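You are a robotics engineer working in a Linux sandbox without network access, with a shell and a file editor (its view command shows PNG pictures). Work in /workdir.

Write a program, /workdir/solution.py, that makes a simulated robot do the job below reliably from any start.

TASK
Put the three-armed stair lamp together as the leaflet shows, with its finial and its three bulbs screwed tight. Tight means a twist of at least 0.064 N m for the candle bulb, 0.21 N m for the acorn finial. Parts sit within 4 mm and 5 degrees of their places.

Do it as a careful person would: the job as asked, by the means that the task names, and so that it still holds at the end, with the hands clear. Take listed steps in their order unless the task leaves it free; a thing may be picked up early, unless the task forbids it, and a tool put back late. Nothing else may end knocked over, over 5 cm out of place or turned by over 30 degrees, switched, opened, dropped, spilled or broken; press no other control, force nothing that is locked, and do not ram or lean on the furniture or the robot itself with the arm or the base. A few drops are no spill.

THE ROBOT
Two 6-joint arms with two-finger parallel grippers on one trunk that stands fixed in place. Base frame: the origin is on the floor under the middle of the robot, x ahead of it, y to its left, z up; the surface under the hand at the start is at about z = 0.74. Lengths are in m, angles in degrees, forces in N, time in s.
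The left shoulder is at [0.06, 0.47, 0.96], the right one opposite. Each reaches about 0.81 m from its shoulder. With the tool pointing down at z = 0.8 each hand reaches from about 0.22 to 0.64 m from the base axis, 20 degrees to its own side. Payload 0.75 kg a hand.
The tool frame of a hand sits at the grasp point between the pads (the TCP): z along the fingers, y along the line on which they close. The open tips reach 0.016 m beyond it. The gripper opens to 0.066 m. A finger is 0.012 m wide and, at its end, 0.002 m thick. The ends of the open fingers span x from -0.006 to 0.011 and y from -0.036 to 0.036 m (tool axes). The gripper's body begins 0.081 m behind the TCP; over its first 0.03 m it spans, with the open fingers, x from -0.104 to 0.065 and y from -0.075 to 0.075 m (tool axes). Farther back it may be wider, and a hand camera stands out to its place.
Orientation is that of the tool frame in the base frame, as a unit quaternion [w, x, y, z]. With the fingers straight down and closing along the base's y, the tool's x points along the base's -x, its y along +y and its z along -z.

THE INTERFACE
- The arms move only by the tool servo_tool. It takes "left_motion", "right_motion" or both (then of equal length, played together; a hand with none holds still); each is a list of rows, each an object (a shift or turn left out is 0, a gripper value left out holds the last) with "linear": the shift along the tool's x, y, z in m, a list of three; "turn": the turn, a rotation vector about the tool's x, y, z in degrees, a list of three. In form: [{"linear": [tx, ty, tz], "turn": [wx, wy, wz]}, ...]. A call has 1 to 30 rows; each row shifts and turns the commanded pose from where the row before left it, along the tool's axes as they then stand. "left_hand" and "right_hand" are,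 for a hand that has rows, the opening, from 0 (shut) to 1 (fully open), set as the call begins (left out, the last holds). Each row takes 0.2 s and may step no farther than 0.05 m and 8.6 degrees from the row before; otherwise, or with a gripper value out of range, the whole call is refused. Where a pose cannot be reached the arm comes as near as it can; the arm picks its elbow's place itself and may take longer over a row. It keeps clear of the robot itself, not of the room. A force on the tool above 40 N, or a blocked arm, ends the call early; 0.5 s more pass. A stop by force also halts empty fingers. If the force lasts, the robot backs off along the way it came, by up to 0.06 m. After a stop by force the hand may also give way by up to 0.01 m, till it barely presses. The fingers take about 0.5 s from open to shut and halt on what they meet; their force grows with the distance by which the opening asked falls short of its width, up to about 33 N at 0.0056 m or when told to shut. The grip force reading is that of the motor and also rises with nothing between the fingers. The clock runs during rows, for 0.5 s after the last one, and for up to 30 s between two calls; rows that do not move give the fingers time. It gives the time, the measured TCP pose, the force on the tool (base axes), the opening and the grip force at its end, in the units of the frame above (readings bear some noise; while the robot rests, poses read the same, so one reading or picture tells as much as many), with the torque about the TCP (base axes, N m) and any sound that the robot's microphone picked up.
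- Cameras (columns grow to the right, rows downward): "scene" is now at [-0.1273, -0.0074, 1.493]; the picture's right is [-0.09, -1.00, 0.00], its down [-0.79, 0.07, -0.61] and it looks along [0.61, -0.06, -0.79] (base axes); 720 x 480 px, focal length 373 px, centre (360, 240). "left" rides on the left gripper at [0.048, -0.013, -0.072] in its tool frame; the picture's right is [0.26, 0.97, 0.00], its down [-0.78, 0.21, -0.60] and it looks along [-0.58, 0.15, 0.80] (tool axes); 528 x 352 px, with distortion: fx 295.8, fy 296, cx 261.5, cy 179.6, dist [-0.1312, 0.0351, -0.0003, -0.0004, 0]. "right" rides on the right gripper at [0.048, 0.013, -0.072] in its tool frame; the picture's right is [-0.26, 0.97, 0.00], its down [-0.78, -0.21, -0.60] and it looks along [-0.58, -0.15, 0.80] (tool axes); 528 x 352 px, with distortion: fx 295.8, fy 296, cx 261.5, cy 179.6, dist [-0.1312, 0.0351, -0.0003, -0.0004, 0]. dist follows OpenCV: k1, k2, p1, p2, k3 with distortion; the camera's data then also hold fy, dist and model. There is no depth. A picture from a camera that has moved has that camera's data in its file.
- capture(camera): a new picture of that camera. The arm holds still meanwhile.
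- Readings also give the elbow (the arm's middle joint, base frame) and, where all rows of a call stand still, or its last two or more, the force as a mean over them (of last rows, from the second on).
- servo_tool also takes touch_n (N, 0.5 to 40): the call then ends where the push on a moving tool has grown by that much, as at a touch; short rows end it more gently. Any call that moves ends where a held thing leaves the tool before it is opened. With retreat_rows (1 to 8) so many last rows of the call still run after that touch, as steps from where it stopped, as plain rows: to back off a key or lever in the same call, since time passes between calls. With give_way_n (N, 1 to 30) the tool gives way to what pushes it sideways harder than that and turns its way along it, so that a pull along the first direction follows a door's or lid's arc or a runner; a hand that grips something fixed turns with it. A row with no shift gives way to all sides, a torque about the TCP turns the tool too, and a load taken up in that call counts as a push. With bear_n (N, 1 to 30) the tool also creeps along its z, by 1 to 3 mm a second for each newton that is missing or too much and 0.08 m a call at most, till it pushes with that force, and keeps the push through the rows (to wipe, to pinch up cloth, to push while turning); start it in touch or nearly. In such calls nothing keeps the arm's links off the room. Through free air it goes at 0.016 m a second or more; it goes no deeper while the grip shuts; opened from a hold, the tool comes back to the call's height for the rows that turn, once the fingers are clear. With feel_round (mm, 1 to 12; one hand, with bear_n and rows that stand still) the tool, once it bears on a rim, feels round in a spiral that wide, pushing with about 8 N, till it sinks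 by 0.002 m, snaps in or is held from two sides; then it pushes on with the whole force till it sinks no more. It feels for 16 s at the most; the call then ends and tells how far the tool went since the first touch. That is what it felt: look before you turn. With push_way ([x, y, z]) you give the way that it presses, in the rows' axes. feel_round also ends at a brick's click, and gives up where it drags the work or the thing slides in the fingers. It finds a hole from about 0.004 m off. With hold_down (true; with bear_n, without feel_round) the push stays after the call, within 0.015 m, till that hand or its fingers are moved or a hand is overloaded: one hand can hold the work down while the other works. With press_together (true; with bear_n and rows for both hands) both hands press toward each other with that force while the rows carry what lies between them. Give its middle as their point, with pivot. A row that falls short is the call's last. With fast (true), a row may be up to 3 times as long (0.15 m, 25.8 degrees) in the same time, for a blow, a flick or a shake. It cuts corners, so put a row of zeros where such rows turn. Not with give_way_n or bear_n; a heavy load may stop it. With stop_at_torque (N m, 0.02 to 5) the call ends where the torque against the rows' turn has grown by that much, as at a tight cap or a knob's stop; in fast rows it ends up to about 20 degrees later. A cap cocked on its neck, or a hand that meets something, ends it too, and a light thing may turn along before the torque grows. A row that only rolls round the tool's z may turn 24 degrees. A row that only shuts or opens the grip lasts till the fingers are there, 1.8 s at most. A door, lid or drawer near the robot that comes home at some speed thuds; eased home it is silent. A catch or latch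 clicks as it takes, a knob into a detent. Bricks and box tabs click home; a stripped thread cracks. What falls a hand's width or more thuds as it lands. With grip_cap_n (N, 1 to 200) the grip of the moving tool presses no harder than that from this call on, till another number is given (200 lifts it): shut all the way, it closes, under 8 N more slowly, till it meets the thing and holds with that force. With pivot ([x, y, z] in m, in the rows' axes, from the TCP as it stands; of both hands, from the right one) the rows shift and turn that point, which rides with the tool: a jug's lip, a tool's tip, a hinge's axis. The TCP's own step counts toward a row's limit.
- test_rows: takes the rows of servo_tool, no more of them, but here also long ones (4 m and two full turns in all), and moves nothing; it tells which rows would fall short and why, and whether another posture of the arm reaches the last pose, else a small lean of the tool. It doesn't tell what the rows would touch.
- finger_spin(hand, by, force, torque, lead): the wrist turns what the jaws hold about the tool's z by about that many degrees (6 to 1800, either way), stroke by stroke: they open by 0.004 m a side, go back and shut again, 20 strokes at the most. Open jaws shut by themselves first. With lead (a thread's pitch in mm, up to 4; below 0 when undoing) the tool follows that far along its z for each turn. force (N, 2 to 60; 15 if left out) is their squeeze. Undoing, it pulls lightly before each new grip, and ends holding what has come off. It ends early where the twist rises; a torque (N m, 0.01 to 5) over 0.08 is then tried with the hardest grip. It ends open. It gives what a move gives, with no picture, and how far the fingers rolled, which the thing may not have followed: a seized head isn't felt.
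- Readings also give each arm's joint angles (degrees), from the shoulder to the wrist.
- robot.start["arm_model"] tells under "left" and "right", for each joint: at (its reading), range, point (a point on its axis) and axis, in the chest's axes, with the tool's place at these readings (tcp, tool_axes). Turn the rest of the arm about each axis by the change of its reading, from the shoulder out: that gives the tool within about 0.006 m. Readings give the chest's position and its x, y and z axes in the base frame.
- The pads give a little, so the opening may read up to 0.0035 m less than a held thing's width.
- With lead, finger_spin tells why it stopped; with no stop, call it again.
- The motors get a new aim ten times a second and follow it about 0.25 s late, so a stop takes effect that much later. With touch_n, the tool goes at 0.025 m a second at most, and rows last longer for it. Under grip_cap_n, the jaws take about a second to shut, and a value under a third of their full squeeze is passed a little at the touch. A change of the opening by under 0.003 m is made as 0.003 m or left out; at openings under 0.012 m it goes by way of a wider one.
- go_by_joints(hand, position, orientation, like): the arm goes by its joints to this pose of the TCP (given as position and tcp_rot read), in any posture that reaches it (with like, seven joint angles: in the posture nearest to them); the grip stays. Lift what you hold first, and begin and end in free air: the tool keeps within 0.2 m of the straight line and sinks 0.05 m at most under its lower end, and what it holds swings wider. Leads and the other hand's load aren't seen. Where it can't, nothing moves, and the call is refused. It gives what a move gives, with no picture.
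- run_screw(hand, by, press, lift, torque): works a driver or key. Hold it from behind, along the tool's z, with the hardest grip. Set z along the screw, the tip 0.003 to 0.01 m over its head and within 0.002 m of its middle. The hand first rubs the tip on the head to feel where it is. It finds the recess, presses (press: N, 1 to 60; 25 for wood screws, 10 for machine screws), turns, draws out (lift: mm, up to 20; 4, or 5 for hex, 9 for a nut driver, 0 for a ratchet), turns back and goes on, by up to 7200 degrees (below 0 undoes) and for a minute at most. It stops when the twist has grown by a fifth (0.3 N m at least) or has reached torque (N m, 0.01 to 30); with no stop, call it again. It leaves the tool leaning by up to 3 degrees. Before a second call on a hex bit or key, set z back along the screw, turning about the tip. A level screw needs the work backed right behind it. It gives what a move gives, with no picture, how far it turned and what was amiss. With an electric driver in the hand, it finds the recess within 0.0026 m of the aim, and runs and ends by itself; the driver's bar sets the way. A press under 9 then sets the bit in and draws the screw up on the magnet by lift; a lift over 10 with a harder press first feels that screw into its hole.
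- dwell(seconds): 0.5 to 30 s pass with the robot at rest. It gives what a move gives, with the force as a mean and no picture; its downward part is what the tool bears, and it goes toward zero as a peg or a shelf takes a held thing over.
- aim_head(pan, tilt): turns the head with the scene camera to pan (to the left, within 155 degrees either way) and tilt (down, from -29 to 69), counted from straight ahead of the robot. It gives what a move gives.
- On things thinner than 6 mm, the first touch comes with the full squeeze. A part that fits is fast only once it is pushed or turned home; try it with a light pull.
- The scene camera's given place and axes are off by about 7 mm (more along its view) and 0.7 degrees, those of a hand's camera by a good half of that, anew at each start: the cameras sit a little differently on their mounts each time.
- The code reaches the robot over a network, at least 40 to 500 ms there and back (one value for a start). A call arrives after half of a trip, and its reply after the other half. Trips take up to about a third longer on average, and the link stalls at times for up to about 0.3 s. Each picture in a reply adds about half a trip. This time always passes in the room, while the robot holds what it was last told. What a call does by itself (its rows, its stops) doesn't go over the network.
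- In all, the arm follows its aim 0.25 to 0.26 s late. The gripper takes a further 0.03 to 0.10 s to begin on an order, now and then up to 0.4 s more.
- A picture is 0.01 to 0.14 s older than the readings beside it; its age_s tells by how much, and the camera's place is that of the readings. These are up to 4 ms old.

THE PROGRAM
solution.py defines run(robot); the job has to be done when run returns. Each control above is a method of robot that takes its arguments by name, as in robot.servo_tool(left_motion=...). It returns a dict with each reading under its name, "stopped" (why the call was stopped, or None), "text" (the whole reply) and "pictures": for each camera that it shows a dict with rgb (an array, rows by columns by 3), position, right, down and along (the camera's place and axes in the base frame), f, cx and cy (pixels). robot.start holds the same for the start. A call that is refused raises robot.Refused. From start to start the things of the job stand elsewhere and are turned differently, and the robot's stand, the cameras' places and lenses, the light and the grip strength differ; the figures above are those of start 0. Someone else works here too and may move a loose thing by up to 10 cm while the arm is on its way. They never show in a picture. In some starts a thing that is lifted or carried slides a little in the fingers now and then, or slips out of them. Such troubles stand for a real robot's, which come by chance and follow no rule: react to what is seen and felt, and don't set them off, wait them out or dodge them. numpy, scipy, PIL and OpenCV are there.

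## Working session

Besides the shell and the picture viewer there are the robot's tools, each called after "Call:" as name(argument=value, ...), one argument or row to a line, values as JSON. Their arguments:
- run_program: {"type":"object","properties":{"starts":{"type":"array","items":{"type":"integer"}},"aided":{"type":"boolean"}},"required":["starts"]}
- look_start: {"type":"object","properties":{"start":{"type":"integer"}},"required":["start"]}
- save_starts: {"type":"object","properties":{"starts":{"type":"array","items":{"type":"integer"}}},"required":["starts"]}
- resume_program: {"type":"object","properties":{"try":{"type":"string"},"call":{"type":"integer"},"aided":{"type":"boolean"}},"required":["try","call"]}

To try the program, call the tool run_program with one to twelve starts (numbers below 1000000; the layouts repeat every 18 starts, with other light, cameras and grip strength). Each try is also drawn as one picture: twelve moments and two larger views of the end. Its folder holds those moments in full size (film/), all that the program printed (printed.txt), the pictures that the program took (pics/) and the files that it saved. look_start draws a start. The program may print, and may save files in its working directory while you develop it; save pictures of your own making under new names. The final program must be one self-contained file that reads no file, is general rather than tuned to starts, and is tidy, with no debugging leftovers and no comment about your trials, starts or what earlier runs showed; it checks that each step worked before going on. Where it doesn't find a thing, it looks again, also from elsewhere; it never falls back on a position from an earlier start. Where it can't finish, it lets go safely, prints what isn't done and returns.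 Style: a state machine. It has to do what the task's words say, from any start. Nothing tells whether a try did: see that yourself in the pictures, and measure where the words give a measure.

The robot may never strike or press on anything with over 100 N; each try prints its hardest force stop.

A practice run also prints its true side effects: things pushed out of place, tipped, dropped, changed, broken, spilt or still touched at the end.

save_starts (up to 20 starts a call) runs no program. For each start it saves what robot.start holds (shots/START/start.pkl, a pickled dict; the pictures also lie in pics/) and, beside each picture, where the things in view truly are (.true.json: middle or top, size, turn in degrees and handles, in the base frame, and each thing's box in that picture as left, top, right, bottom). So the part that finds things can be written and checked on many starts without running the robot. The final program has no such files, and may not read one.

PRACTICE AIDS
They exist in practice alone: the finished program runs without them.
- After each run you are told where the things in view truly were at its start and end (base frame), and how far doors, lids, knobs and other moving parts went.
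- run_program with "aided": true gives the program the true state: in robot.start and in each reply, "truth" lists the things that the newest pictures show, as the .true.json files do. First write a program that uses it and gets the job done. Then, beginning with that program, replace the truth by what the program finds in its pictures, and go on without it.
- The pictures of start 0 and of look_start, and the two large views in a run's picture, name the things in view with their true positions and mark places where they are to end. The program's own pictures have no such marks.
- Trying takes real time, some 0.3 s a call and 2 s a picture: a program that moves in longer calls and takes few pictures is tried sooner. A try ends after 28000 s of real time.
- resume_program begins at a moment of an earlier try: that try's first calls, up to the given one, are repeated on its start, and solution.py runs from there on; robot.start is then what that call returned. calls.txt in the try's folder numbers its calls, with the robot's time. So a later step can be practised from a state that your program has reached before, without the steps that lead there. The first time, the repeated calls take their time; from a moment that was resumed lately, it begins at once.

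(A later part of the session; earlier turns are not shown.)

```bash
cd /workdir && cat src/l_job.py && cat exp/x8.py && cat exp/main.py
```

```text
# ---------------------------------------------------------------- the job

class Assembly:
    """The job as a state machine: each state is a method that gives the next state, or None at the end."""

    STEPS = ('arm', 'cover', 'column', 'finial', 'bulb', 'shade')
    HEAD_AIMS = ((0, 50), (15, 55), (-15, 55))
    MOST_SETBACKS, MOST_STATES = 40, 700

    def __init__(self, robot):
        self.world = World(robot)
        self.foot = self.world.all('foot')[0]
        self.parts = [thing for thing in self.world.things if thing.kind.is_part]
        self.thing = self.move = self.grasp = self.setting = self.targets = None
        self.keep_free, self.sweep_points = [], []
        self.setbacks = self.surveys = 0
        self.reviewed = False

    def run(self, state):
        for _ in range(self.MOST_STATES):
            try:
                say('STATE', state.__name__)
                state = state()
            except Trouble as trouble:
                say('TROUBLE', trouble)
                print(f'Setback: {trouble}.')
                self.setbacks += 1
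                state = self.recover if self.setbacks < self.MOST_SETBACKS + 8 else None
            if state is None:
                break
        self.finish()

    # -- what is done

    @staticmethod
    def is_set(thing):
        """Whether a part stands in the lamp well enough to be fastened, or to be left as it is."""
        if not thing.in_lamp:
            return False
        seat, kind = thing.seat, thing.kind
        error, slant = seat.error(thing), lean(inv(seat.T) @ thing.T)
        if kind.torque:
            return not thing.spins_idly and (thing.turns > 0.5 or (error[2] < kind.thread + 3 * MM and slant < 20 * DEG))
        if kind.name == 'arm':
            return error[2] < seat.depth - 2.5 * MM and norm(error[:2]) < 4.5 * MM and slant < 8 * DEG
        return error[2] < 3.5 * MM and norm(error[:2]) < 4 * MM and slant < 5 * DEG

    def goals(self, thing):
        """The free places in the lamp for a part; those far from it come first, while the way there is open."""
        places = [place for place in free_places(self.world, thing) if place.in_lamp]
        apart = [norm(place.T[:2, 3] - thing.T[:2, 3]) for place in places]
        for place, distance in zip(places, apart):
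            place.cost = 15 * (max(apart) - distance) * (thing.kind.name != 'arm')
        return places

    def stopovers(self, thing, rests=None):
        return stopovers(self.world, thing, self.world.obstacles(but=[thing]) + self.keep_free, rests)

    # -- states that look

    def get_ready(self):
        for hand in self.world.hands:
            hand.jump(PARKED)
        self.survey()
        return self.calibrate

    def calibrate(self):
        """Lets each hand's camera see its own fingers and the table, which shows how the arm's readings err."""
        world = self.world
        for hand in world.hands:
            hand.set_opening(FULL_OPENING)
            for x, y, yaw, pitch in ((0.3, 0.3, -0.5, 0), (0.36, 0.16, -0.9, 0.2)):
                world.travel(hand, hand.postures(shift(x, y * hand.side, 1.0) @ tool_facing(yaw * hand.side, pitch))[0])
                world.find_fingers(hand, world.picture(hand))
                world.look(hand)
            world.park(hand)
        return self.choose_job

    def survey(self):
        """Looks from the head, with the arms out of the way, for all that is missing."""
        world = self.world
        for hand in world.hands:
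            world.park(hand)
        pan, tilt = self.HEAD_AIMS[self.surveys % len(self.HEAD_AIMS)]
        world.call('aim_head', pan=pan, tilt=tilt)
        view = world.look()
        if world.table_sides is None:
            world.find_table(view)
        self.surveys += 1
        search = Search(world, view)
        for thing in world.things:
            if not thing.known:
                search.find(thing, 0.45)
        lost = [thing for thing in self.parts if not thing.known]
        if not lost:
            return self.choose_job
        points = [np.array([x, y, TABLE_Z]) for x in (0.3, 0.46, 0.62) for y in np.arange(-0.5, 0.51, 0.2)]
        self.sweep_points = sorted(points, key=lambda point: norm(point - lost[0].middle))
        self.sweep_points[:0] = [(*thing.middle[:2], TABLE_Z) for thing in lost if thing.middle[2] > 0.5]
        return self.sweep

    def sweep(self):
        """Looks over the table with the hands' cameras, a stretch at a time, for the parts that are still missing."""
        lost = [thing for thing in self.parts if not thing.known]
        if not lost:
            return self.choose_job
        if not self.sweep_points:
            self.world.mirages = []
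            self.setbacks += 8
            raise Trouble(f'the {lost[0].kind.name} is nowhere to be seen')
        point = np.array(self.sweep_points.pop(0))
        hand = self.world.go_and_see(point)
        if hand:
            search = Search(self.world, self.world.look(hand))
            for thing in lost:
                search.find(thing, 0.55, point, 0.2)
        return self.sweep

    def inspect(self):
        """Makes sure from close by that a thing is there, and how it lies."""
        world, thing = self.world, self.thing
        where = thing.middle
        for attempt in range(2):
            hand = world.go_and_see(where, [thing], vary=attempt + thing.troubles)
            if hand is None:
                break
            thing.known = thing.seat is not None or not thing.kind.is_part
            view = world.look(hand, [thing])
            thing.known = bool(view.outcome.get(thing))
            if thing.known or any(Search(world, view).find(thing, 0.55, where, radius) for radius in (0.08, 0.2)):
                thing.checked = norm(thing.middle - where) < 0.05
                find_seat(world, thing)
                return self.choose_job
        thing.known, thing.checked, thing.seat = False, False, None
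        world.mirages.append((thing.kind.name, where))
        return self.survey

    # -- states that decide

    def choose_job(self):
        world = self.world
        if self.setbacks >= self.MOST_SETBACKS:
            return None
        if not all(thing.known for thing in self.parts):
            return self.survey
        doubtful = [thing for thing in world.known() if thing.doubtful]
        if doubtful:
            self.thing = min(doubtful, key=lambda thing: min(norm(thing.middle - h.T[:3, 3]) for h in world.hands))
            return self.inspect
        self.keep_free = []
        if not any(thing.in_lamp for thing in self.parts):
            site = Site(world)
            say('site', site.place.T[:2, 3] / MM, 'cost', site.cost, site.reached, [t.kind.name for t in site.in_the_way])
            self.keep_free = site.keep_free
            if site.in_the_way:
                return self.pick(site.in_the_way, self.stopovers)
            if not site.reached:
                return self.pick([self.foot], lambda foot: [site.place])
        for name in self.STEPS:
            undone = [thing for thing in world.all(name) if not (thing.done and thing.in_lamp)]
            for self.thing in filter(self.is_set, undone):
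                return self.fasten
            if undone:
                return self.pick(undone, self.goals)
        return None if self.reviewed else self.review

    def pick(self, things, goals_of):
        """Chooses the easiest of these things and the first move toward its goals."""
        plans = [(*first_move(self.world, thing, goals_of(thing), self.keep_free), thing) for thing in things]
        cost, self.move, self.thing = min(plans, key=lambda plan: plan[0] + 3 * plan[2].troubles)
        if not np.isfinite(cost):
            self.thing.checked = False
            raise Trouble(f'there is no way to move the {self.thing.kind.name}')
        return self.take

    def review(self):
        """Has the outer parts of the finished lamp looked at once more."""
        self.reviewed = True
        for thing in self.world.all('shade') + self.world.all('finial'):
            thing.checked, thing.done = False, thing.kind.torque > 0
        return self.choose_job

    # -- states that act

    def take(self):
        self.grasp = Grasp(self.world, self.thing, self.move.source, self.move.grasp)
        self.grasp.approach()
        self.grasp.close()
        self.targets = [self.move.target.place]
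        if self.thing is self.foot:
            return self.slide_foot
        self.grasp.lift()
        return self.set_down

    def slide_foot(self):
        self.grasp.drag(self.targets[0])
        self.grasp.release()
        return self.choose_job

    def set_down(self):
        self.setting = Setting(self.grasp, self.targets)
        self.setting.arrive()
        self.setting.enter()
        self.setting.lower()
        return self.let_go

    def let_go(self):
        self.grasp.release(self.setting.place.parent)
        if self.setting.place.in_lamp and not self.is_set(self.thing):
            raise Trouble(f'the {self.thing.kind.name} does not sit in its place')
        self.world.look()
        return self.choose_job

    def fasten(self):
        """Pushes an arm home or screws a part tight; the other parts only rest in their seats."""
        kind = self.thing.kind
        if kind.torque or kind.name == 'arm':
            self.grasp = (Screwing if kind.torque else Pushing)(self.world, self.thing)
            self.grasp.approach()
            self.grasp.fasten()
        for arm in self.world.all('arm') if kind.name == 'finial' else ():
            arm.take_seat()
        self.thing.done = True
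        return self.choose_job

    # -- states that mend

    def recover(self):
        """Gets the hands into free air; a thing that is still held is put down where it can be taken anew."""
        self.world.call('dwell', seconds=0.5)
        if self.thing:
            self.thing.troubles += 1
        grasp = self.grasp
        if grasp and grasp.hand.load:
            if grasp.holds() and grasp.thing is not self.foot:
                return self.put_aside
            grasp.give_up()
        if grasp and not grasp.over:
            grasp.withdraw()
        return self.choose_job

    def put_aside(self):
        """Tries the intended place once more, then a stopover, then any way of laying the thing on the table."""
        grasp, thing = self.grasp, self.grasp.thing
        grasp.rescues += 1
        if grasp.rescues > 5:
            grasp.abandon()
            return self.choose_job
        grasp.rise()
        if grasp.rescues > 3:
            self.targets = self.stopovers(thing, [resting(thing.shape, -thing.local[2, :3])] + thing.kind.rests)
        elif grasp.rescues > 1:
            self.targets = self.stopovers(thing) + [grasp.source]
        return self.set_down

    def finish(self):
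        """Leaves nothing in the hands, takes them away, and tells what is not done."""
        for hand in self.world.hands:
            for step in (self.grasp.abandon if hand.load else None, lambda: self.world.park(hand)):
                try:
                    step and step()
                except Trouble as trouble:
                    print(f'Setback: {trouble}.')
        undone = [thing.kind.name for thing in self.parts if thing is not self.foot and not thing.done]
        print('Not done: ' + ', '.join(undone) + '.' if undone else 'The lamp is together.')


def run(robot):
    job = Assembly(robot)
    job.run(job.get_ready)


Assembly.MOST_SETBACKS = 4


def arm_truth(s):
    tr = REC.calls[-1][2].get('truth', [])
    f = [t for t in tr if t['name'] == 'lamp foot']
    a = sorted((t for t in tr if t['name'] == 'lamp arm'), key=lambda t: norm(t['centre'] - s.thing.middle))[:1]
    if not (f and a):
        return ''
    mine = heading((inv(s.place.T) @ s.thing.T)[:3, 0]) / DEG
    return f"true z {a[0]['centre'][2] * 1e3 - 825:.0f} tilt {a[0]['tilt']} yaw {(round(a[0]['yaw'] - f[0]['yaw']) - 30) % 120 - 60} (believed {mine:.1f}, {lean(s.thing.T) / DEG:.1f})"


def entry(s, tilt, feedback, dither):
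    depth, inside = s.place.depth, np.array([3, -3]) * MM
    s.tilt = first = np.array([-tilt, -tilt, 0]) * DEG
    s.hover(depth + 3 * MM, inside, 1.5 * MM)
    s.press(depth - 4 * MM, inside)
    if feedback:
        for sink, beyond in ((1.5, 1.2), (0.7, 1.7), (0.3, 2.0)):
            s.press(s.height - sink * MM, -beyond * inside)
            if s.off[0] < 1.6 * MM and s.off[1] > -1.6 * MM:
                break
    else:
        s.press(depth - 5 * MM, -0.8 * inside)
    at = np.r_[s.off, s.height] / MM
    poses = []
    for k in range(1, 19):
        part = min(k / 12, 1)
        s.tilt = (1 - part) * first + dither * DEG * UP * np.sin(k * np.pi / 3) * (k > 6)
        aside = np.interp(k, (0, 12, 18), (3, 2, 0)) * MM
        poses.append(s.tool(np.interp(k, (0, 6, 18), (at[2] * MM - 2 * MM, depth - 6 * MM, depth - 10 * MM)), (-aside, aside)))
    s.hand.follow(poses, False)
    return at


def trials(self):
    s = self.setting = Setting(self.grasp, self.targets)
    if not (s.place.in_lamp and s.thing.held_firmly):
        s.arrive(); s.enter(); s.lower()
        return self.let_go
    s.arrive()
    ways = [(9, True, 1.5), (9, False, 0), (9, True, 0), (12, True, 1.5), (7, True, 1.5)] + [(9, True, 1.5)] * 4
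    for k, way in enumerate(ways):
        at = None
        try:
            at = entry(s, *way)
        except Trouble as t:
            say('TR', t)
            if not self.grasp.holds(): raise
        ok = s.height < s.place.depth - 4 * MM
        say('TRIAL', way, ok, 'corner', at, 'end', np.r_[s.off, s.height] / MM, arm_truth(s))
        if ok and k >= 5:
            break
        s.hand.relax()
        s.tilt = np.zeros(3)
        s.hand.glide(s.tool(s.place.depth + 12 * MM), 4 * MM, free=False)
        s.hand.jump(s.hand.posture_near(s.tool(s.place.depth + 16 * MM), s.hand.q))
    s.lower()
    say('LOWERED', s.height / MM, arm_truth(s), 'in hand', untwist(self.grasp.relation @ s.thing.local) / ([DEG] * 3 + [MM] * 3))
    return self.let_go


Assembly.set_down = trials
Assembly.STEPS = ('arm',)
Assembly.review = lambda self: None


def run(robot):
    dev_run(robot, lambda robot: (lambda job: job.run(job.get_ready))(Assembly(robot)))


_choose = Assembly.choose_job


def choose_job(self):
    if not any(t.doubtful or not t.known for t in self.parts):
        checkpoint(self, self.world)
    return _choose(self)


Assembly.choose_job = choose_job
Assembly.MOST_SETBACKS = 8


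def main(robot):
    job = restore(robot) if RESUME else Assembly(robot)
    job.run(job.choose_job if RESUME else job.get_ready)


def run(robot):
    dev_run(robot, main)
```

```bash
cd /workdir && cat src/d_parts.py src/f_belief.py
```

```text
# ---------------------------------------------------------------- the parts (sizes in mm)

HUB_TOP, ROD_TOP, ARM_SPAN, SOCKET_TOP = 87.3, 188.0, 108.85, 117.2
SLOTS = [rz(k * 2 * np.pi / 3) for k in range(3)]
BULB_HOLES = [shift(x * MM) for x in (-70, 0, 70)]
ARM_POCKETS = [shift(x * MM, -49.8 * MM) for x in (-80, 0, 80)]
YAWS = 24


def foot_solids():
    solids = [Lathe([(0, 0), (70, 0), (70, 7.1), (56, 15.4), (21.9, 25.6), (14.8, 38.4), (14.3, 47.8), (12.4, 54.2),
                     (29.1, 54.9), (37.9, 61.1), (37.9, HUB_TOP), (0, HUB_TOP)], BRASS, sides=64)]
    for T in SLOTS:
        for top, beyond in ((HUB_TOP, 37.9), (HUB_TOP + 30, 58)):
            solids += [Block((12.7, 28.7), (-8, 8), (64, top), BRASS, T, hollow=True),
                       Block((26.7, beyond), (-4.8, 4.8), (75.4, top), BRASS, T, hollow=True)]
    return solids + [Lathe([(0, 85), (3.8, 85), (3.8, 186.5), (2.8, ROD_TOP), (0, ROD_TOP)], STEEL)]


def arm_solids():
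    """The origin is the middle of the socket's top; the square block lies toward -x."""
    bend = [(-82.3, -35.4), (-60.5, -35.4), (-42, -58.6), (-16.3, -59.8), (-1.1, -51.7), (0, -39.5)]
    return [Block((-96, -80.3), (-7.8, 7.8), (-50.7, -29.9), BRASS), *tube(bend, 4.1, BRASS),
            Lathe([(0, -39.5), (5, -39.5), (10.6, -31.5), (26.8, -30), (26.8, -21.3), (25, -21.3), (25, -29),
                   (0, -29)], BRASS),
            Lathe([(0, -30), (10.6, -30), (10.6, 0), (6.3, 0), (6.3, -15), (0, -15)], WHITE)]


def cover_solids():
    return [Lathe([(4.3, 0), (39, 0), (39, 4.5), (30, 7.1), (12.4, 15), (12.7, 24.3), (10.9, 28), (4.3, 28)], BRASS,
                  sides=64)]


def column_solids():
    return [Lathe([(4.3, 0), (13.9, 0), (13.9, 3.4), (9.5, 10.4), (12.6, 34), (8.5, 50.6), (13, 55.7), (13.8, 60),
                   (4.3, 60)], BROWN)]


def finial_solids():
    return [Lathe([(0, 14), (4.3, 14), (4.3, 0), (9.7, 0), (9.7, 3.8), (6.6, 5.8), (13.3, 10.1), (14.4, 17.5),
                   (12.9, 26.1), (8, 33.7), (0, 38)], BRASS)]


def bulb_solids():
    return [Lathe([(0, 0), (3.5, 0), (5.4, 1.6), (5.4, 14.6), (0, 14.6)], STEEL),
            Lathe([(0, 13.6), (7.9, 13.6), (12.3, 23.3), (13.5, 35.7), (12.9, 43.7), (8.8, 60.4), (2, 71.6), (0, 74)],
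                  WHITE)]


def shade_solids():
    outside = [(22.8, 0), (23.3, 10), (27.5, 22.4), (29, 34.2), (28.6, 53.2), (27.2, 64.9), (29.5, 80)]
    return [Lathe(outside + [(r - 2.7, z) for r, z in outside[::-1]], WHITE)]


def bulb_holder_solids():
    return [Block((-100, 100), (-22, 22), (0, 20), WOOD)] + [Bore(6.5, 5, 20, WOOD, T) for T in BULB_HOLES]


def arm_holder_solids():
    solids = [Block((-118, 118), (-69, 69), (0, 6.7), WOOD)]
    for T in ARM_POCKETS:
        solids += [Block((-15.1, 15.1), (-15.1, 15.1), (5.7, 34.1), WOOD, T),
                   Block((-9, 9), (-9, 9), (12, 34.1), WOOD, T, hollow=True),
                   Block((-9, 9), (-9, 9), (12, 43), WOOD, T, hollow=True),
                   Block((-6.1, 6.1), (52.9, 65.1), (5.7, 11.4), WOOD, T)]
    return solids


def leaflet_solids():
    """The origin is the middle of the lower front edge; the sheet leans toward +x."""
    return [Wedge((0, 193, -210, 210, 0), (149, 193, -210, 210, 262), WHITE)]


def finger_solids():
    half = FULL_OPENING / MM / 2
    return [Wedge((-21.1, 19.8, half + 4.9, half + 24.6, -40), (-1.7, 8.2, half - 0.26, half + 1.32, 16), BLACK),
            Wedge((-21.1, 19.8, -half - 24.6, -half - 4.9, -40), (-1.7, 8.2, -half - 1.32, -half + 0.26, 16), BLACK)]


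def resting(shape, up):
    """The pose on the table in which this direction of the shape points up, its middle over the origin."""
    T = pose(exp(swing(up, UP))) @ shift(*-shape.centre)
    return shift(z=-apply(T, shape.point)[:, 2].min()) @ T


class Kind:
    """A sort of thing: its shape, the ways in which it rests, and the grasps that suit it.

    Each hold gives a height on the thing's axis, how far beyond the TCP that point lies, the width there (all mm),
    and the least and greatest tilt of the hand from the axis (degrees). An arm can also be held by its block.
    A screwed part needs a torque, and sinks by its thread, a lead for each turn.
    """

    def __init__(self, name, solids, count, grid=1.0, ups=(UP,), holds=(), squeeze=200, is_round=True,
                 torque=0.0, lead=0.0, thread=0.0, roughness=0.15):
        self.name, self.count, self.is_round, self.squeeze = name, count, is_round, squeeze
        self.torque, self.lead, self.thread = torque, lead, thread * MM
        self.shape = Shape(solids, grid * MM, roughness * MM)
        self.material = np.bincount(self.shape.material).argmax()
        self.rests = [resting(self.shape, up) for up in ups]
        self.is_part = bool(holds)
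        self.choose_probes()
        self.yaw_step = np.clip(10 * MM / self.shape.radius, 4 * DEG, 20 * DEG)
        rows = [(0, 0, height, 0, 0, depth, width, pitch, yaw) for height, depth, width, least, most in holds
                for pitch in np.arange(-135, 136, 7.5) if least <= abs(pitch) <= most
                for yaw in np.arange(YAWS) * 360 / YAWS]
        if name == 'arm':
            rows += [(-88.1, 0, -34.5, 3.2, 0, 14, 15.6, pitch, 180) for pitch in (5, 10, 15, 20, 25)]
        rows = np.reshape(rows, (-1, 9)) * np.r_[[MM] * 7, DEG, DEG]
        self.points, self.width, self.pitch, self.yaw = rows[:, :3], *rows[:, 6:].T
        self.grasps = tool_facing(self.yaw, self.pitch)
        self.grasps[:, :3, 3] = self.points - np.einsum('nij,nj->ni', self.grasps[:, :3, :3], rows[:, 3:6])

    def choose_probes(self):
        """Points whose colours tell of the thing; one of them, the mark, is tried first."""
        coloured = np.flatnonzero(self.shape.skin_material != STEEL)[:120]
        around = self.shape.skin[coloured, None] + np.mgrid[-2:3, -2:3, -2:3].reshape(3, -1).T * MM
        self.probes = around[np.arange(len(around)), np.argmin(self.shape.distance(around), 1)]
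        self.probe_material = self.shape.skin_material[coloured]
        self.probe_weight = np.full(len(coloured), 1 / len(coloured))
        self.mark = self.probes[np.argmin(np.linalg.norm(self.probes - self.shape.centre, axis=1))]
        if self.name in ('arm', 'shade'):
            self.mark = np.array([-88, 0, -35] if self.name == 'arm' else [0, 0, 40]) * MM
        if self.name == 'leaflet':
            border = [(y, 0.0) for y in np.linspace(-0.2, 0.2, 14)]
            border += [(y, z) for y in (-0.21, 0.21) for z in np.linspace(0.02, 0.24, 8)]
            sheet = np.array([(0.568 * z, y, z) for y, z in border])
            inward = unit(np.array([(0.568 * (z == 0), -y * (z > 0), z == 0) for y, z in border]))
            self.probes = np.vstack([sheet + k * MM * inward for k in (6, 14, -6, -14)])
            self.probe_material, self.probe_weight = WHITE, np.repeat([1, 1, -1, -1], len(sheet)) / len(self.probes)
            self.mark = self.probes.mean(0)

    def yaws(self, rest):
        """The turns about the upright in which a rest looks different."""
        if self.is_round and lean(rest) < 1 * DEG:
            return [0.0]
        least, most = {'leaflet': (-32, 33), 'foot': (0, 120), 'bulb holder': (0, 180)}.get(self.name, (0, 360))
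        return np.arange(least * DEG, most * DEG, self.yaw_step)

    def rest_error(self, degrees, millimetres):
        """Turns and shifts by which a thing may differ from a rest, given those in the table's plane."""
        tilt, height = {'arm': (8, 6), 'bulb': (2, 1), 'finial': (8, 1), 'leaflet': (1, 1)}.get(self.name, (0.15, 0.2))
        return np.r_[np.array([tilt, tilt, degrees]) * DEG, np.array([millimetres, millimetres, height]) * MM]

    def stable_rests(self):
        """The rests in which a thing of this kind can be left on the table."""
        return self.rests if self.name == 'finial' else self.rests[:1]


def catalogue():
    side, nearly_side = (-1, 0, 0), (-1, 0, 0.07)
    fallen = [(x, sign * y, z) for x, y, z in ((0.04, 0.82, 0.57), (0.2, 0.98, 0), (0.21, 0.77, -0.6))
              for sign in (1, -1)]
    kinds = [
        Kind('leaflet', leaflet_solids(), 1, grid=6, is_round=False, roughness=3),
        Kind('arm holder', arm_holder_solids(), 1, grid=2, is_round=False),
        Kind('bulb holder', bulb_holder_solids(), 1, grid=2, is_round=False),
        Kind('foot', foot_solids(), 1, grid=1.5, holds=[(104, 8, 7.6, 30, 60)], is_round=False),
        Kind('shade', shade_solids(), 3, ups=(UP, nearly_side), holds=[(66, 4, 58, 0, 45), (45, 4, 58, 30, 60)],
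             squeeze=16, roughness=0.6),
        Kind('arm', arm_solids(), 3, ups=(UP, *fallen), holds=[(-10, 7, 21.2, 0, 75)], is_round=False),
        Kind('cover', cover_solids(), 1, holds=[(23, 9.5, 25, 0, 45)]),
        Kind('bulb', bulb_solids(), 3, ups=(nearly_side,), holds=[(36, 9, 27, 0, 135)], squeeze=16,
             torque=0.064, lead=2.54, thread=7.6),
        Kind('column', column_solids(), 1, ups=(UP, side), holds=[(48, 2, 27, 0, 30), (34, 9, 25, 30, 135)]),
        Kind('finial', finial_solids(), 1, ups=(side, UP), holds=[(18, 9, 28.6, 0, 135)], squeeze=24,
             torque=0.21, lead=1.25, thread=8.0)]
    return {kind.name: kind for kind in kinds}


# ---------------------------------------------------------------- what is believed, and how firmly

class Belief:
    """A Kalman filter over the errors of arms, cameras and things. Each owner has six entries in it."""

    SIZE = 6 * 32

    def __init__(self):
        self.owners = []
        self.P = np.zeros((self.SIZE, self.SIZE))

    def enrol(self, owner):
        self.owners.append(owner)
        return slice(6 * len(self.owners) - 6, 6 * len(self.owners))

    def surprise(self, H, values, noise):
        return float(values @ np.linalg.solve(H @ self.P @ H.T + noise, values))

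    def update(self, H, values, noise):
        HP = H @ self.P
        gain = np.linalg.solve(HP @ H.T + noise, HP).T
        self.P -= gain @ HP
        self.P = (self.P + self.P.T) / 2
        for owner, step in zip(self.owners, (gain @ values).reshape(-1, 6)):
            owner.correct(step)

    def fade(self, slot, kept):
        self.P[slot] *= kept
        self.P[:, slot] *= kept


class Angles:
    """Errors of an arm's six joints."""

    def __init__(self, belief, degrees):
        self.belief, self.slot = belief, belief.enrol(self)
        self.value, self.variance = np.zeros(6), np.diag((np.array(degrees) * DEG) ** 2)
        belief.P[self.slot, self.slot] = self.variance

    def correct(self, step):
        self.value = self.value + step

    def fade(self, kept):
        self.value = self.value * kept
        self.belief.fade(self.slot, kept)
        self.belief.P[self.slot, self.slot] += (1 - kept ** 2) * self.variance


class Body:
    """Something with an uncertain pose on a parent: a hand, another body, or None for the room."""

    def __init__(self, belief, local, parent=None):
        self.belief, self.slot = belief, belief.enrol(self)
        self.local, self.parent = local, parent

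    @property
    def T(self):
        return self.local if self.parent is None else self.parent.T @ self.local

    def jacobian(self):
        """Its small step in the base frame, per entry of the belief."""
        J = np.zeros((6, Belief.SIZE)) if self.parent is None else self.parent.jacobian()
        J[:, self.slot] += adjoint(self.T)
        return J

    def against(self, other):
        """Its small step in its own frame as seen from another, per entry of the belief."""
        return adjoint(inv(self.T)) @ (self.jacobian() - (0 if other is None else other.jacobian()))

    def correct(self, step):
        self.local = self.local @ twist(step)

    def covariance(self, degrees, millimetres, frame):
        """The covariance, in its own frame, of turns and shifts of these sizes along a frame's axes."""
        root = adjoint(inv(self.T) @ frame) * np.r_[np.ones(3) * degrees * DEG, np.ones(3) * millimetres * MM]
        return root @ root.T

    def loosen(self, degrees, millimetres, frame):
        self.belief.P[self.slot, self.slot] += self.covariance(degrees, millimetres, frame)

    def put(self, local, parent=None):
        """Sets the pose anew, as certain and unrelated to all else."""
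        self.local, self.parent = local, parent
        self.belief.fade(self.slot, 0)

    def pass_to(self, parent):
        """Changes the parent; the pose and what is known about it stay."""
        J, P, T = self.against(parent), self.belief.P, self.T
        P[self.slot] = J @ P
        P[:, self.slot] = P @ J.T
        self.local, self.parent = T if parent is None else inv(parent.T) @ T, parent

    def pull(self, goal, degrees, millimetres, frame, other=None):
        """Takes in that it lies at the goal pose, this closely along a frame's axes, as seen from another."""
        error = np.r_[np.ones(3) * degrees * DEG, np.ones(3) * millimetres * MM]
        H = adjoint(inv(frame) @ self.T) @ self.against(other)
        self.belief.update(H, untwist(inv(frame) @ goal @ inv(self.T) @ frame), np.diag(error ** 2))


class Thing(Body):
    """A part of the lamp, a holder or the leaflet."""

    def __init__(self, belief, kind):
        super().__init__(belief, np.eye(4))
        self.kind, self.shape = kind, kind.shape
        self.known = self.checked = self.done = False
        self.misses = self.troubles = self.turns = 0
        self.seat = self.grip = None

    @property
    def place(self):
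        return Place(self.local, self.parent, self.seat.depth if self.seat else 0.0, gate=0.0)

    @property
    def in_lamp(self):
        return self.known and self.seat is not None and self.seat.in_lamp

    @property
    def doubtful(self):
        """Whether it needs a close look: a part that has had none, or a thing that pictures keep missing."""
        return (self.kind.is_part and not self.checked) or (self.misses >= 3 and not self.in_lamp)

    @property
    def spins_idly(self):
        """Whether a screwed part has been given far more turns than its thread has."""
        return (self.turns - 2.5) * self.kind.lead * MM > 1.5 * self.kind.thread

    @property
    def held_firmly(self):
        """Whether it is a lamp arm held by the flats of its block, where it can sink but not turn."""
        return self.grip is not None and self.grip[0] < -60 * MM

    def take_seat(self, off=np.eye(4)):
        """Takes it that the thing stands in its seat, or just this far off it."""
        self.put(self.seat.local @ off, self.seat.parent)
        self.loosen(0.5, 0.5, self.T)

    def plays(self):
        """Covariances of ever larger moves that it may have made unnoticed."""
        if self.held_firmly:
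            return [self.covariance(0, size * UP, self.level_frame) for size in (0.5, 2, 5)]
        if self.grip is not None:
            frame = pose(self.parent.T[:3, :3], apply(self.T, self.grip))
            return [self.covariance(size * np.array([0.4, 1, 0.4]), size * np.array([0.4, 0.1, 0.4]), frame)
                    for size in (2, 6, 15)]
        return [self.covariance(degrees, millimetres, self.level_frame)
                for degrees, millimetres in ((1, 1), (np.array([3, 3, 6]), 4))]

    @property
    def middle(self):
        return apply(self.T, self.shape.centre)

    @property
    def level_frame(self):
        return shift(*self.middle)
```

```bash
cd /workdir && cat src/g_hand.py src/b_arm.py
```

```text
# ---------------------------------------------------------------- the hands

FRICTION = np.array([0.22, 0.47, 0.25, 0.12, 0.12, 0.18]) * DEG
SAG = np.array([0.0, 0.9, 0.5, 0.0, 0.1, 0.0]) * DEG
FREE_TORQUE = np.array([1.0, 1.7, 2.0, 0.45, 1.6, 0.3])
PARKED = np.array([5, -25, 115, 0, 80, 0]) * DEG
STILL = {'linear': [0.0, 0.0, 0.0]}


def finger_section(z):
    """The limits x0, x1, y0, y1 of the finger on the +y side at depth z, y counted from its pad (mm)."""
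    return np.array([-1.7, 8.2, -0.26, 1.32]) + (16 - z) / 56 * np.array([-19.4, 11.6, 5.16, 23.28])


def finger_balls():
    balls = [(x, 16, z, 14) for x in (-10, 5, 20) for z in (-53, -69)]
    for z in (15.2, 12, 8, 3, -3, -10, -18, -27, -38):
        x0, x1, y0, y1 = finger_section(z)
        r = (y1 - y0) / 2
        balls += [(x, y0 + r, z, r) for x in np.linspace(x0 + 0.8 * r, x1 - 0.8 * r, 3)]
    return np.array(balls) * MM


FINGER_BALLS = finger_balls()
BODY_BALLS = MM * np.array([(x, y, -96, 17) for x in (-9, 9) for y in range(-63, 64, 21)]
                           + [(x, y, z, 19) for x in (-92, -68) for y in (-10, 10) for z in (-114, -138)]
                           + [(53, -13, -85, 19), (53, 13, -85, 19), (33, 0, -100, 20), (-40, 0, -125, 22),
                              (0, 0, -130, 33), (0, 0, -165, 33), (0, 0, -200, 38)])


def gripper_balls(opening):
    """Balls (x, y, z, radius) that cover the gripper, in the tool frame."""
    finger = FINGER_BALLS + (0, opening / 2, 0, 0)
    return np.vstack([BODY_BALLS, finger, finger * (1, -1, 1, 1)])


def limb_balls(frames):
    """Centres of seven balls along the forearm, from the elbow on, and of five along the upper arm."""
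    return np.concatenate([apply(frames[2], np.outer(np.linspace(0, 0.26, 7), UP)),
                           apply(frames[1], np.outer(np.linspace(0.05, 0.3, 5), UP))], -2)


LIMB_RADII = np.r_[[0.04] * 5, [0.032] * 2, [0.045] * 5]


class Hand:
    """One arm: its readings, the errors in them, and the aim that its motors hold."""

    def __init__(self, belief, call, start, name):
        self.name, self.call = name, call
        self.side = 1 if name == 'left' else -1
        self.base = Body(belief, np.eye(4))
        self.base.loosen(0.15, 2, shift(*shoulder(self.side)))
        self.offset = Angles(belief, (1.2, 1.5, 1.5, 3, 3, 3))
        self.play = Angles(belief, (0.08, 0.08, 0.1, 0.15, 0.15, 0.15))
        self.q = None
        self.read(start)
        self.given_mount = inv(links(self.side, self.q)[-1]) @ from_picture(start['pictures'][name])
        self.camera = Body(belief, self.given_mount, self)
        self.camera.loosen(0.35, 3.5, self.camera.T)
        self.fingers = Body(belief, np.eye(4), self)
        self.sag, self.slack, self.aim = SAG, np.zeros(6), self.q - SAG
        self.load = None

    # -- where it is

    def read(self, reply):
        self.opening = reply[self.name + '_grip_width']
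        self.take_reading(np.delete(reply[self.name + '_joint angles'], 2) * DEG, 0.03 * DEG,
                          from_reading(reply[self.name + '_position'], reply[self.name + '_tcp_rot']))
        force = np.array(reply[self.name + '_contact_force'])
        moment = reply[self.name + '_moment'] + np.cross(reply[self.name + '_position'], force)
        self.twist = -links(self.side, self.q)[-1][:3, 2] @ reply[self.name + '_moment']
        self.effort = np.abs(joint_twists(self.side, self.q).T @ np.r_[moment, force] / FREE_TORQUE).max()

    def read_picture(self, picture):
        self.take_reading(self.q, 0.3 * DEG, from_picture(picture) @ inv(self.given_mount))

    def take_reading(self, q, roughly, T):
        """Joint angles that agree best with the rounded angles q and the tool pose T."""
        F = links(self.side, q)[-1]
        scale = np.r_[[0.03 * DEG] * 3, [0.05 * MM] * 3]
        rows = np.vstack([adjoint(inv(F)) @ joint_twists(self.side, q) / scale[:, None], np.eye(6) / roughly])
        q = q + np.linalg.lstsq(rows, np.r_[untwist(inv(F) @ T) / scale, np.zeros(6)], rcond=None)[0]
        if self.q is not None:
            self.play.fade(np.exp(-norm((q - self.q) * (1, 1, 1, 0.5, 0.5, 0.3)) / (30 * DEG)))
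        self.q = q

    def frames(self, q):
        return [self.base.T @ f for f in links(self.side, q + self.offset.value + self.play.value)]

    @property
    def T(self):
        return self.frames(self.q)[-1]

    def jacobian(self):
        J = self.base.jacobian()
        joints = adjoint(self.base.T) @ joint_twists(self.side, self.q + self.offset.value + self.play.value)
        J[:, self.offset.slot] = J[:, self.play.slot] = joints
        return J

    def postures(self, T):
        """The joint readings at which the tool truly has these poses."""
        return postures(self.side, inv(self.base.T) @ T) - self.offset.value - self.play.value

    def posture_near(self, T, q):
        return nearest(self.postures(T), q)

    def balls(self):
        frames, gripper = self.frames(self.q), gripper_balls(self.opening)
        return np.vstack([apply(frames[-1], gripper[:, :3]), limb_balls(frames)]), np.r_[gripper[:, 3], LIMB_RADII]

    # -- moving

    @property
    def rest(self):
        """The posture in which the arm would stand if it touched nothing."""
        return self.aim + self.sag - self.slack

    def lead(self, q):
        """The aim that takes the joints to a posture against their sag and friction."""
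        return q - self.sag + np.clip(self.slack + 25 * (q - self.rest), -FRICTION, FRICTION)

    def note_aim(self, aim):
        self.slack = np.clip(self.slack + aim - self.aim, -FRICTION, FRICTION)
        self.aim = aim

    def learn_sag(self):
        self.sag = np.clip(self.q + self.slack - self.aim, SAG - 3 * DEG, SAG + 3 * DEG)

    def arrive_freely(self):
        """After a move through free air the joints should bear no more than their friction."""
        if self.effort > 2.2:
            raise Trouble(f'the {self.name} hand has run into something')
        self.learn_sag()

    def lose_aim(self):
        """After a stop the robot aims at where it stands."""
        self.slack, self.aim = np.zeros(6), self.q

    def jump(self, q):
        """Goes by the joints to a posture, through free air."""
        aim = self.lead(q)
        T = links(self.side, aim)[-1]
        try:
            reply = self.call('go_by_joints', hand=self.name, position=T[:3, 3].tolist(),
                              orientation=np.roll(Rotation.from_matrix(T[:3, :3]).as_quat(), 1).tolist(),
                              like=np.insert(aim / DEG, 2, 0).tolist())
            self.note_aim(aim)
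        except Refusal:
            count = 2 + int(np.abs(aim - self.aim).sum() / (4 * DEG))
            reply = self.send([self.row_to(step) for step in np.linspace(self.aim, aim, count)[1:]] + [STILL])
        if reply['stopped'] or np.abs(self.q - q).max() > 6 * DEG:
            self.lose_aim()
            raise Trouble(f'the {self.name} arm did not get where it was sent: {reply["stopped"]}')
        self.arrive_freely()

    def row_to(self, aim):
        step = inv(links(self.side, self.aim)[-1]) @ links(self.side, aim)[-1]
        self.note_aim(aim)
        return {'linear': step[:3, 3].round(7).tolist(), 'turn': (log(step[:3, :3]) / DEG).round(4).tolist()}

    def send(self, rows, **more):
        for first in range(0, len(rows), 30):
            try:
                reply = self.call('servo_tool', **{self.name + '_motion': rows[first:first + 30]}, **more)
                if reply['stopped']:
                    raise Trouble(f'the {self.name} hand was stopped: {reply["stopped"]}')
            except Trouble:
                self.lose_aim()
                raise
        return reply

    def follow(self, poses, free=True):
        """Takes the tool through poses that lie a row apart."""
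        path = [self.rest]
        for T in poses:
            path.append(self.posture_near(T, path[-1]))
        if np.isnan(path).any() or np.abs(np.diff(path, axis=0)).max() > 25 * DEG:
            raise Trouble(f'the {self.name} arm cannot follow that path')
        self.send([self.row_to(self.lead(q)) for q in path[1:]] + [STILL])
        if free:
            self.arrive_freely()

    def glide(self, goal, pace=20 * MM, free=True, point=(0, 0, 0)):
        """Turns the tool to a pose while a point of it goes along a straight line, at most pace per row."""
        start, goal = self.frames(self.rest)[-1] @ shift(*point), goal @ shift(*point)
        distance, angle = gap(start, goal)
        count = int(max(np.ceil(distance / pace), np.ceil(angle / min(5 * DEG, pace / 0.12)), 1))
        self.follow([blend(start, goal, (k + 1) / count) @ inv(shift(*point)) for k in range(count)], free)

    def slide(self, point, path, free=True):
        """Takes a point of the tool through nearby places without turning the aim, which would unsettle the wrist."""
        rows = []
        for goal in path:
            aimed, here = links(self.side, self.aim)[-1], apply(self.frames(self.rest)[-1], point)
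            per_shift = np.linalg.solve(joint_twists(self.side, self.aim), np.eye(6)[:, 3:])
            moves = (adjoint(shift(*-here)) @ joint_twists(self.side, self.rest + self.offset.value))[3:]
            d = np.zeros(3)
            for _ in range(150):
                wanted = self.slack + per_shift @ d
                turn = wanted - np.clip(wanted, -FRICTION, FRICTION)
                d = np.clip(d + 0.4 * (goal - here - moves @ turn), -18 * MM, 18 * MM)
            aim = nearest(postures(self.side, moved(aimed, d)), self.aim)
            if np.isnan(aim).any():
                break
            rows.append(self.row_to(aim))
        self.send(rows + [STILL, STILL])
        if len(rows) < len(path):
            raise Trouble(f'the {self.name} arm is at the end of its reach')
        if free:
            self.arrive_freely()

    def slide_to(self, point, goal, pace=4 * MM, free=True):
        here = apply(self.frames(self.rest)[-1], point)
        self.slide(point, np.linspace(here, goal, 2 + int(norm(goal - here) / pace))[1:], free)

    def roll(self, angle, sink=0.0, **more):
        """Turns the tool about its own axis, clockwise as seen from the wrist, while it sinks along it."""
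        count, rows = 1 + int(abs(angle) / ((8.2 if sink else 23) * DEG)), []
        for _ in range(count):
            T = links(self.side, self.aim)[-1] @ shift(z=sink / count) @ rz(angle / count)
            rows.append(self.row_to(nearest(postures(self.side, T), self.aim)))
        self.send(rows + [STILL], **more)

    def settle(self, goal, point=(0, 0, 0), within=0.6 * MM, tries=5):
        """Brings the tool to a pose, judged at a point of it."""
        for attempt in range(tries):
            off = apply(goal, point) - apply(self.T, point)
            if gap(self.T, goal)[1] > 1.0 * DEG * (1 + attempt / 4) or norm(off) > 6 * MM:
                self.glide(goal, 8 * MM)
            elif norm(off * (1, 1, 0.6)) > within:
                self.slide_to(point, apply(goal, point))

    def relax(self):
        """Takes the strain out of an arm that presses on something."""
        aim = self.q - self.sag
        self.send([self.row_to(self.aim + (aim - self.aim) / left) for left in (3, 2, 1)])
        self.slack = np.zeros(6)

    def set_opening(self, opening, squeeze=5):
        """Opens the fingers so wide, or, given 0, shuts them with so many newtons."""
        part = float(np.clip(opening / FULL_OPENING, 0, 1))
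        self.send([STILL] * (3 if part else 7), **{self.name + '_hand': part}, grip_cap_n=200 if part else squeeze)


# ---------------------------------------------------------------- the arms' kinematics

UPPER_ARM, ELBOW_OFFSET, FOREARM, WRIST_TO_TCP = 0.3, 0.05955, 0.3, 0.1998
JOINT_LOW = np.array([-168, -98, 22, -165, -99, -168]) * DEG
JOINT_HIGH = np.array([168, 66, 172, 165, 120, 168]) * DEG
FULL_OPENING = 0.066
TOOL_DOWN = ry(np.pi)


def shoulder(side):
    return np.array([0.06, 0.47 * side, 0.96])


def links(side, q):
    """The frames after each of the six joints, for one posture or a stack of them."""
    frame, frames = shift(*shoulder(side)), []
    for step in (rz(-side * q[..., 0]), ry(q[..., 1]), shift(ELBOW_OFFSET, 0, UPPER_ARM) @ ry(q[..., 2]),
                 shift(z=FOREARM) @ rz(-side * q[..., 3]), ry(q[..., 4]),
                 rz(-side * q[..., 5]) @ shift(z=WRIST_TO_TCP)):
        frame = frame @ step
        frames.append(frame)
    return frames


def joint_twists(side, q):
    """Columns: the tool's turn about the base's origin and its shift, per radian of each joint."""
    frames = links(side, q)
    axes = np.array([f[:3, 1] if j in (1, 2, 4) else -side * f[:3, 2] for j, f in enumerate(frames)])
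    return np.hstack([axes, np.cross([f[:3, 3] for f in frames], axes)]).T


def postures(side, T):
    """Both wrist solutions for each tool pose, as (..., 2, 6); NaN where the wrist is out of reach."""
    d = T[..., :3, 3] - WRIST_TO_TCP * T[..., :3, 2] - shoulder(side)
    span, upper = np.linalg.norm(d, axis=-1), np.hypot(UPPER_ARM, ELBOW_OFFSET)
    azimuth, slope = np.arctan2(d[..., 1], d[..., 0]), np.arccos(d[..., 2] / span)
    with np.errstate(invalid='ignore'):
        above = np.arccos((upper ** 2 + span ** 2 - FOREARM ** 2) / (2 * upper * span))
        below = np.arccos((FOREARM ** 2 + span ** 2 - upper ** 2) / (2 * FOREARM * span))
    lift = slope - above - np.arctan2(ELBOW_OFFSET, UPPER_ARM)
    M = inv(rz(azimuth) @ ry(slope + below)) @ T
    roll, twirl = np.arctan2(M[..., 1, 2], M[..., 0, 2]), np.arctan2(M[..., 2, 1], -M[..., 2, 0])
    bend = np.arccos(np.clip(M[..., 2, 2], -1, 1))
    return np.stack([np.stack([-side * azimuth, lift, slope + below - lift, wrap(flip - side * roll),
                               sign * bend, wrap(flip - side * twirl)], -1)
                     for flip, sign in ((0, 1), (np.pi, -1))], -2)


def nearest(options, q):
    """Of some postures, the one that is nearest to q."""
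    found = q + wrap(options - q)
    return found[np.argmin(np.nan_to_num(np.abs(found - q).sum(1), nan=99))]


def within_limits(q):
    return np.all((q > JOINT_LOW) & (q < JOINT_HIGH), -1)


def tool_facing(yaw, pitch=0.0, roll=0.0):
    """Tool orientation with its camera looking toward yaw and its fingers swung up that way by pitch."""
    return rz(yaw) @ ry(-np.asarray(pitch)) @ TOOL_DOWN @ rz(roll)
```

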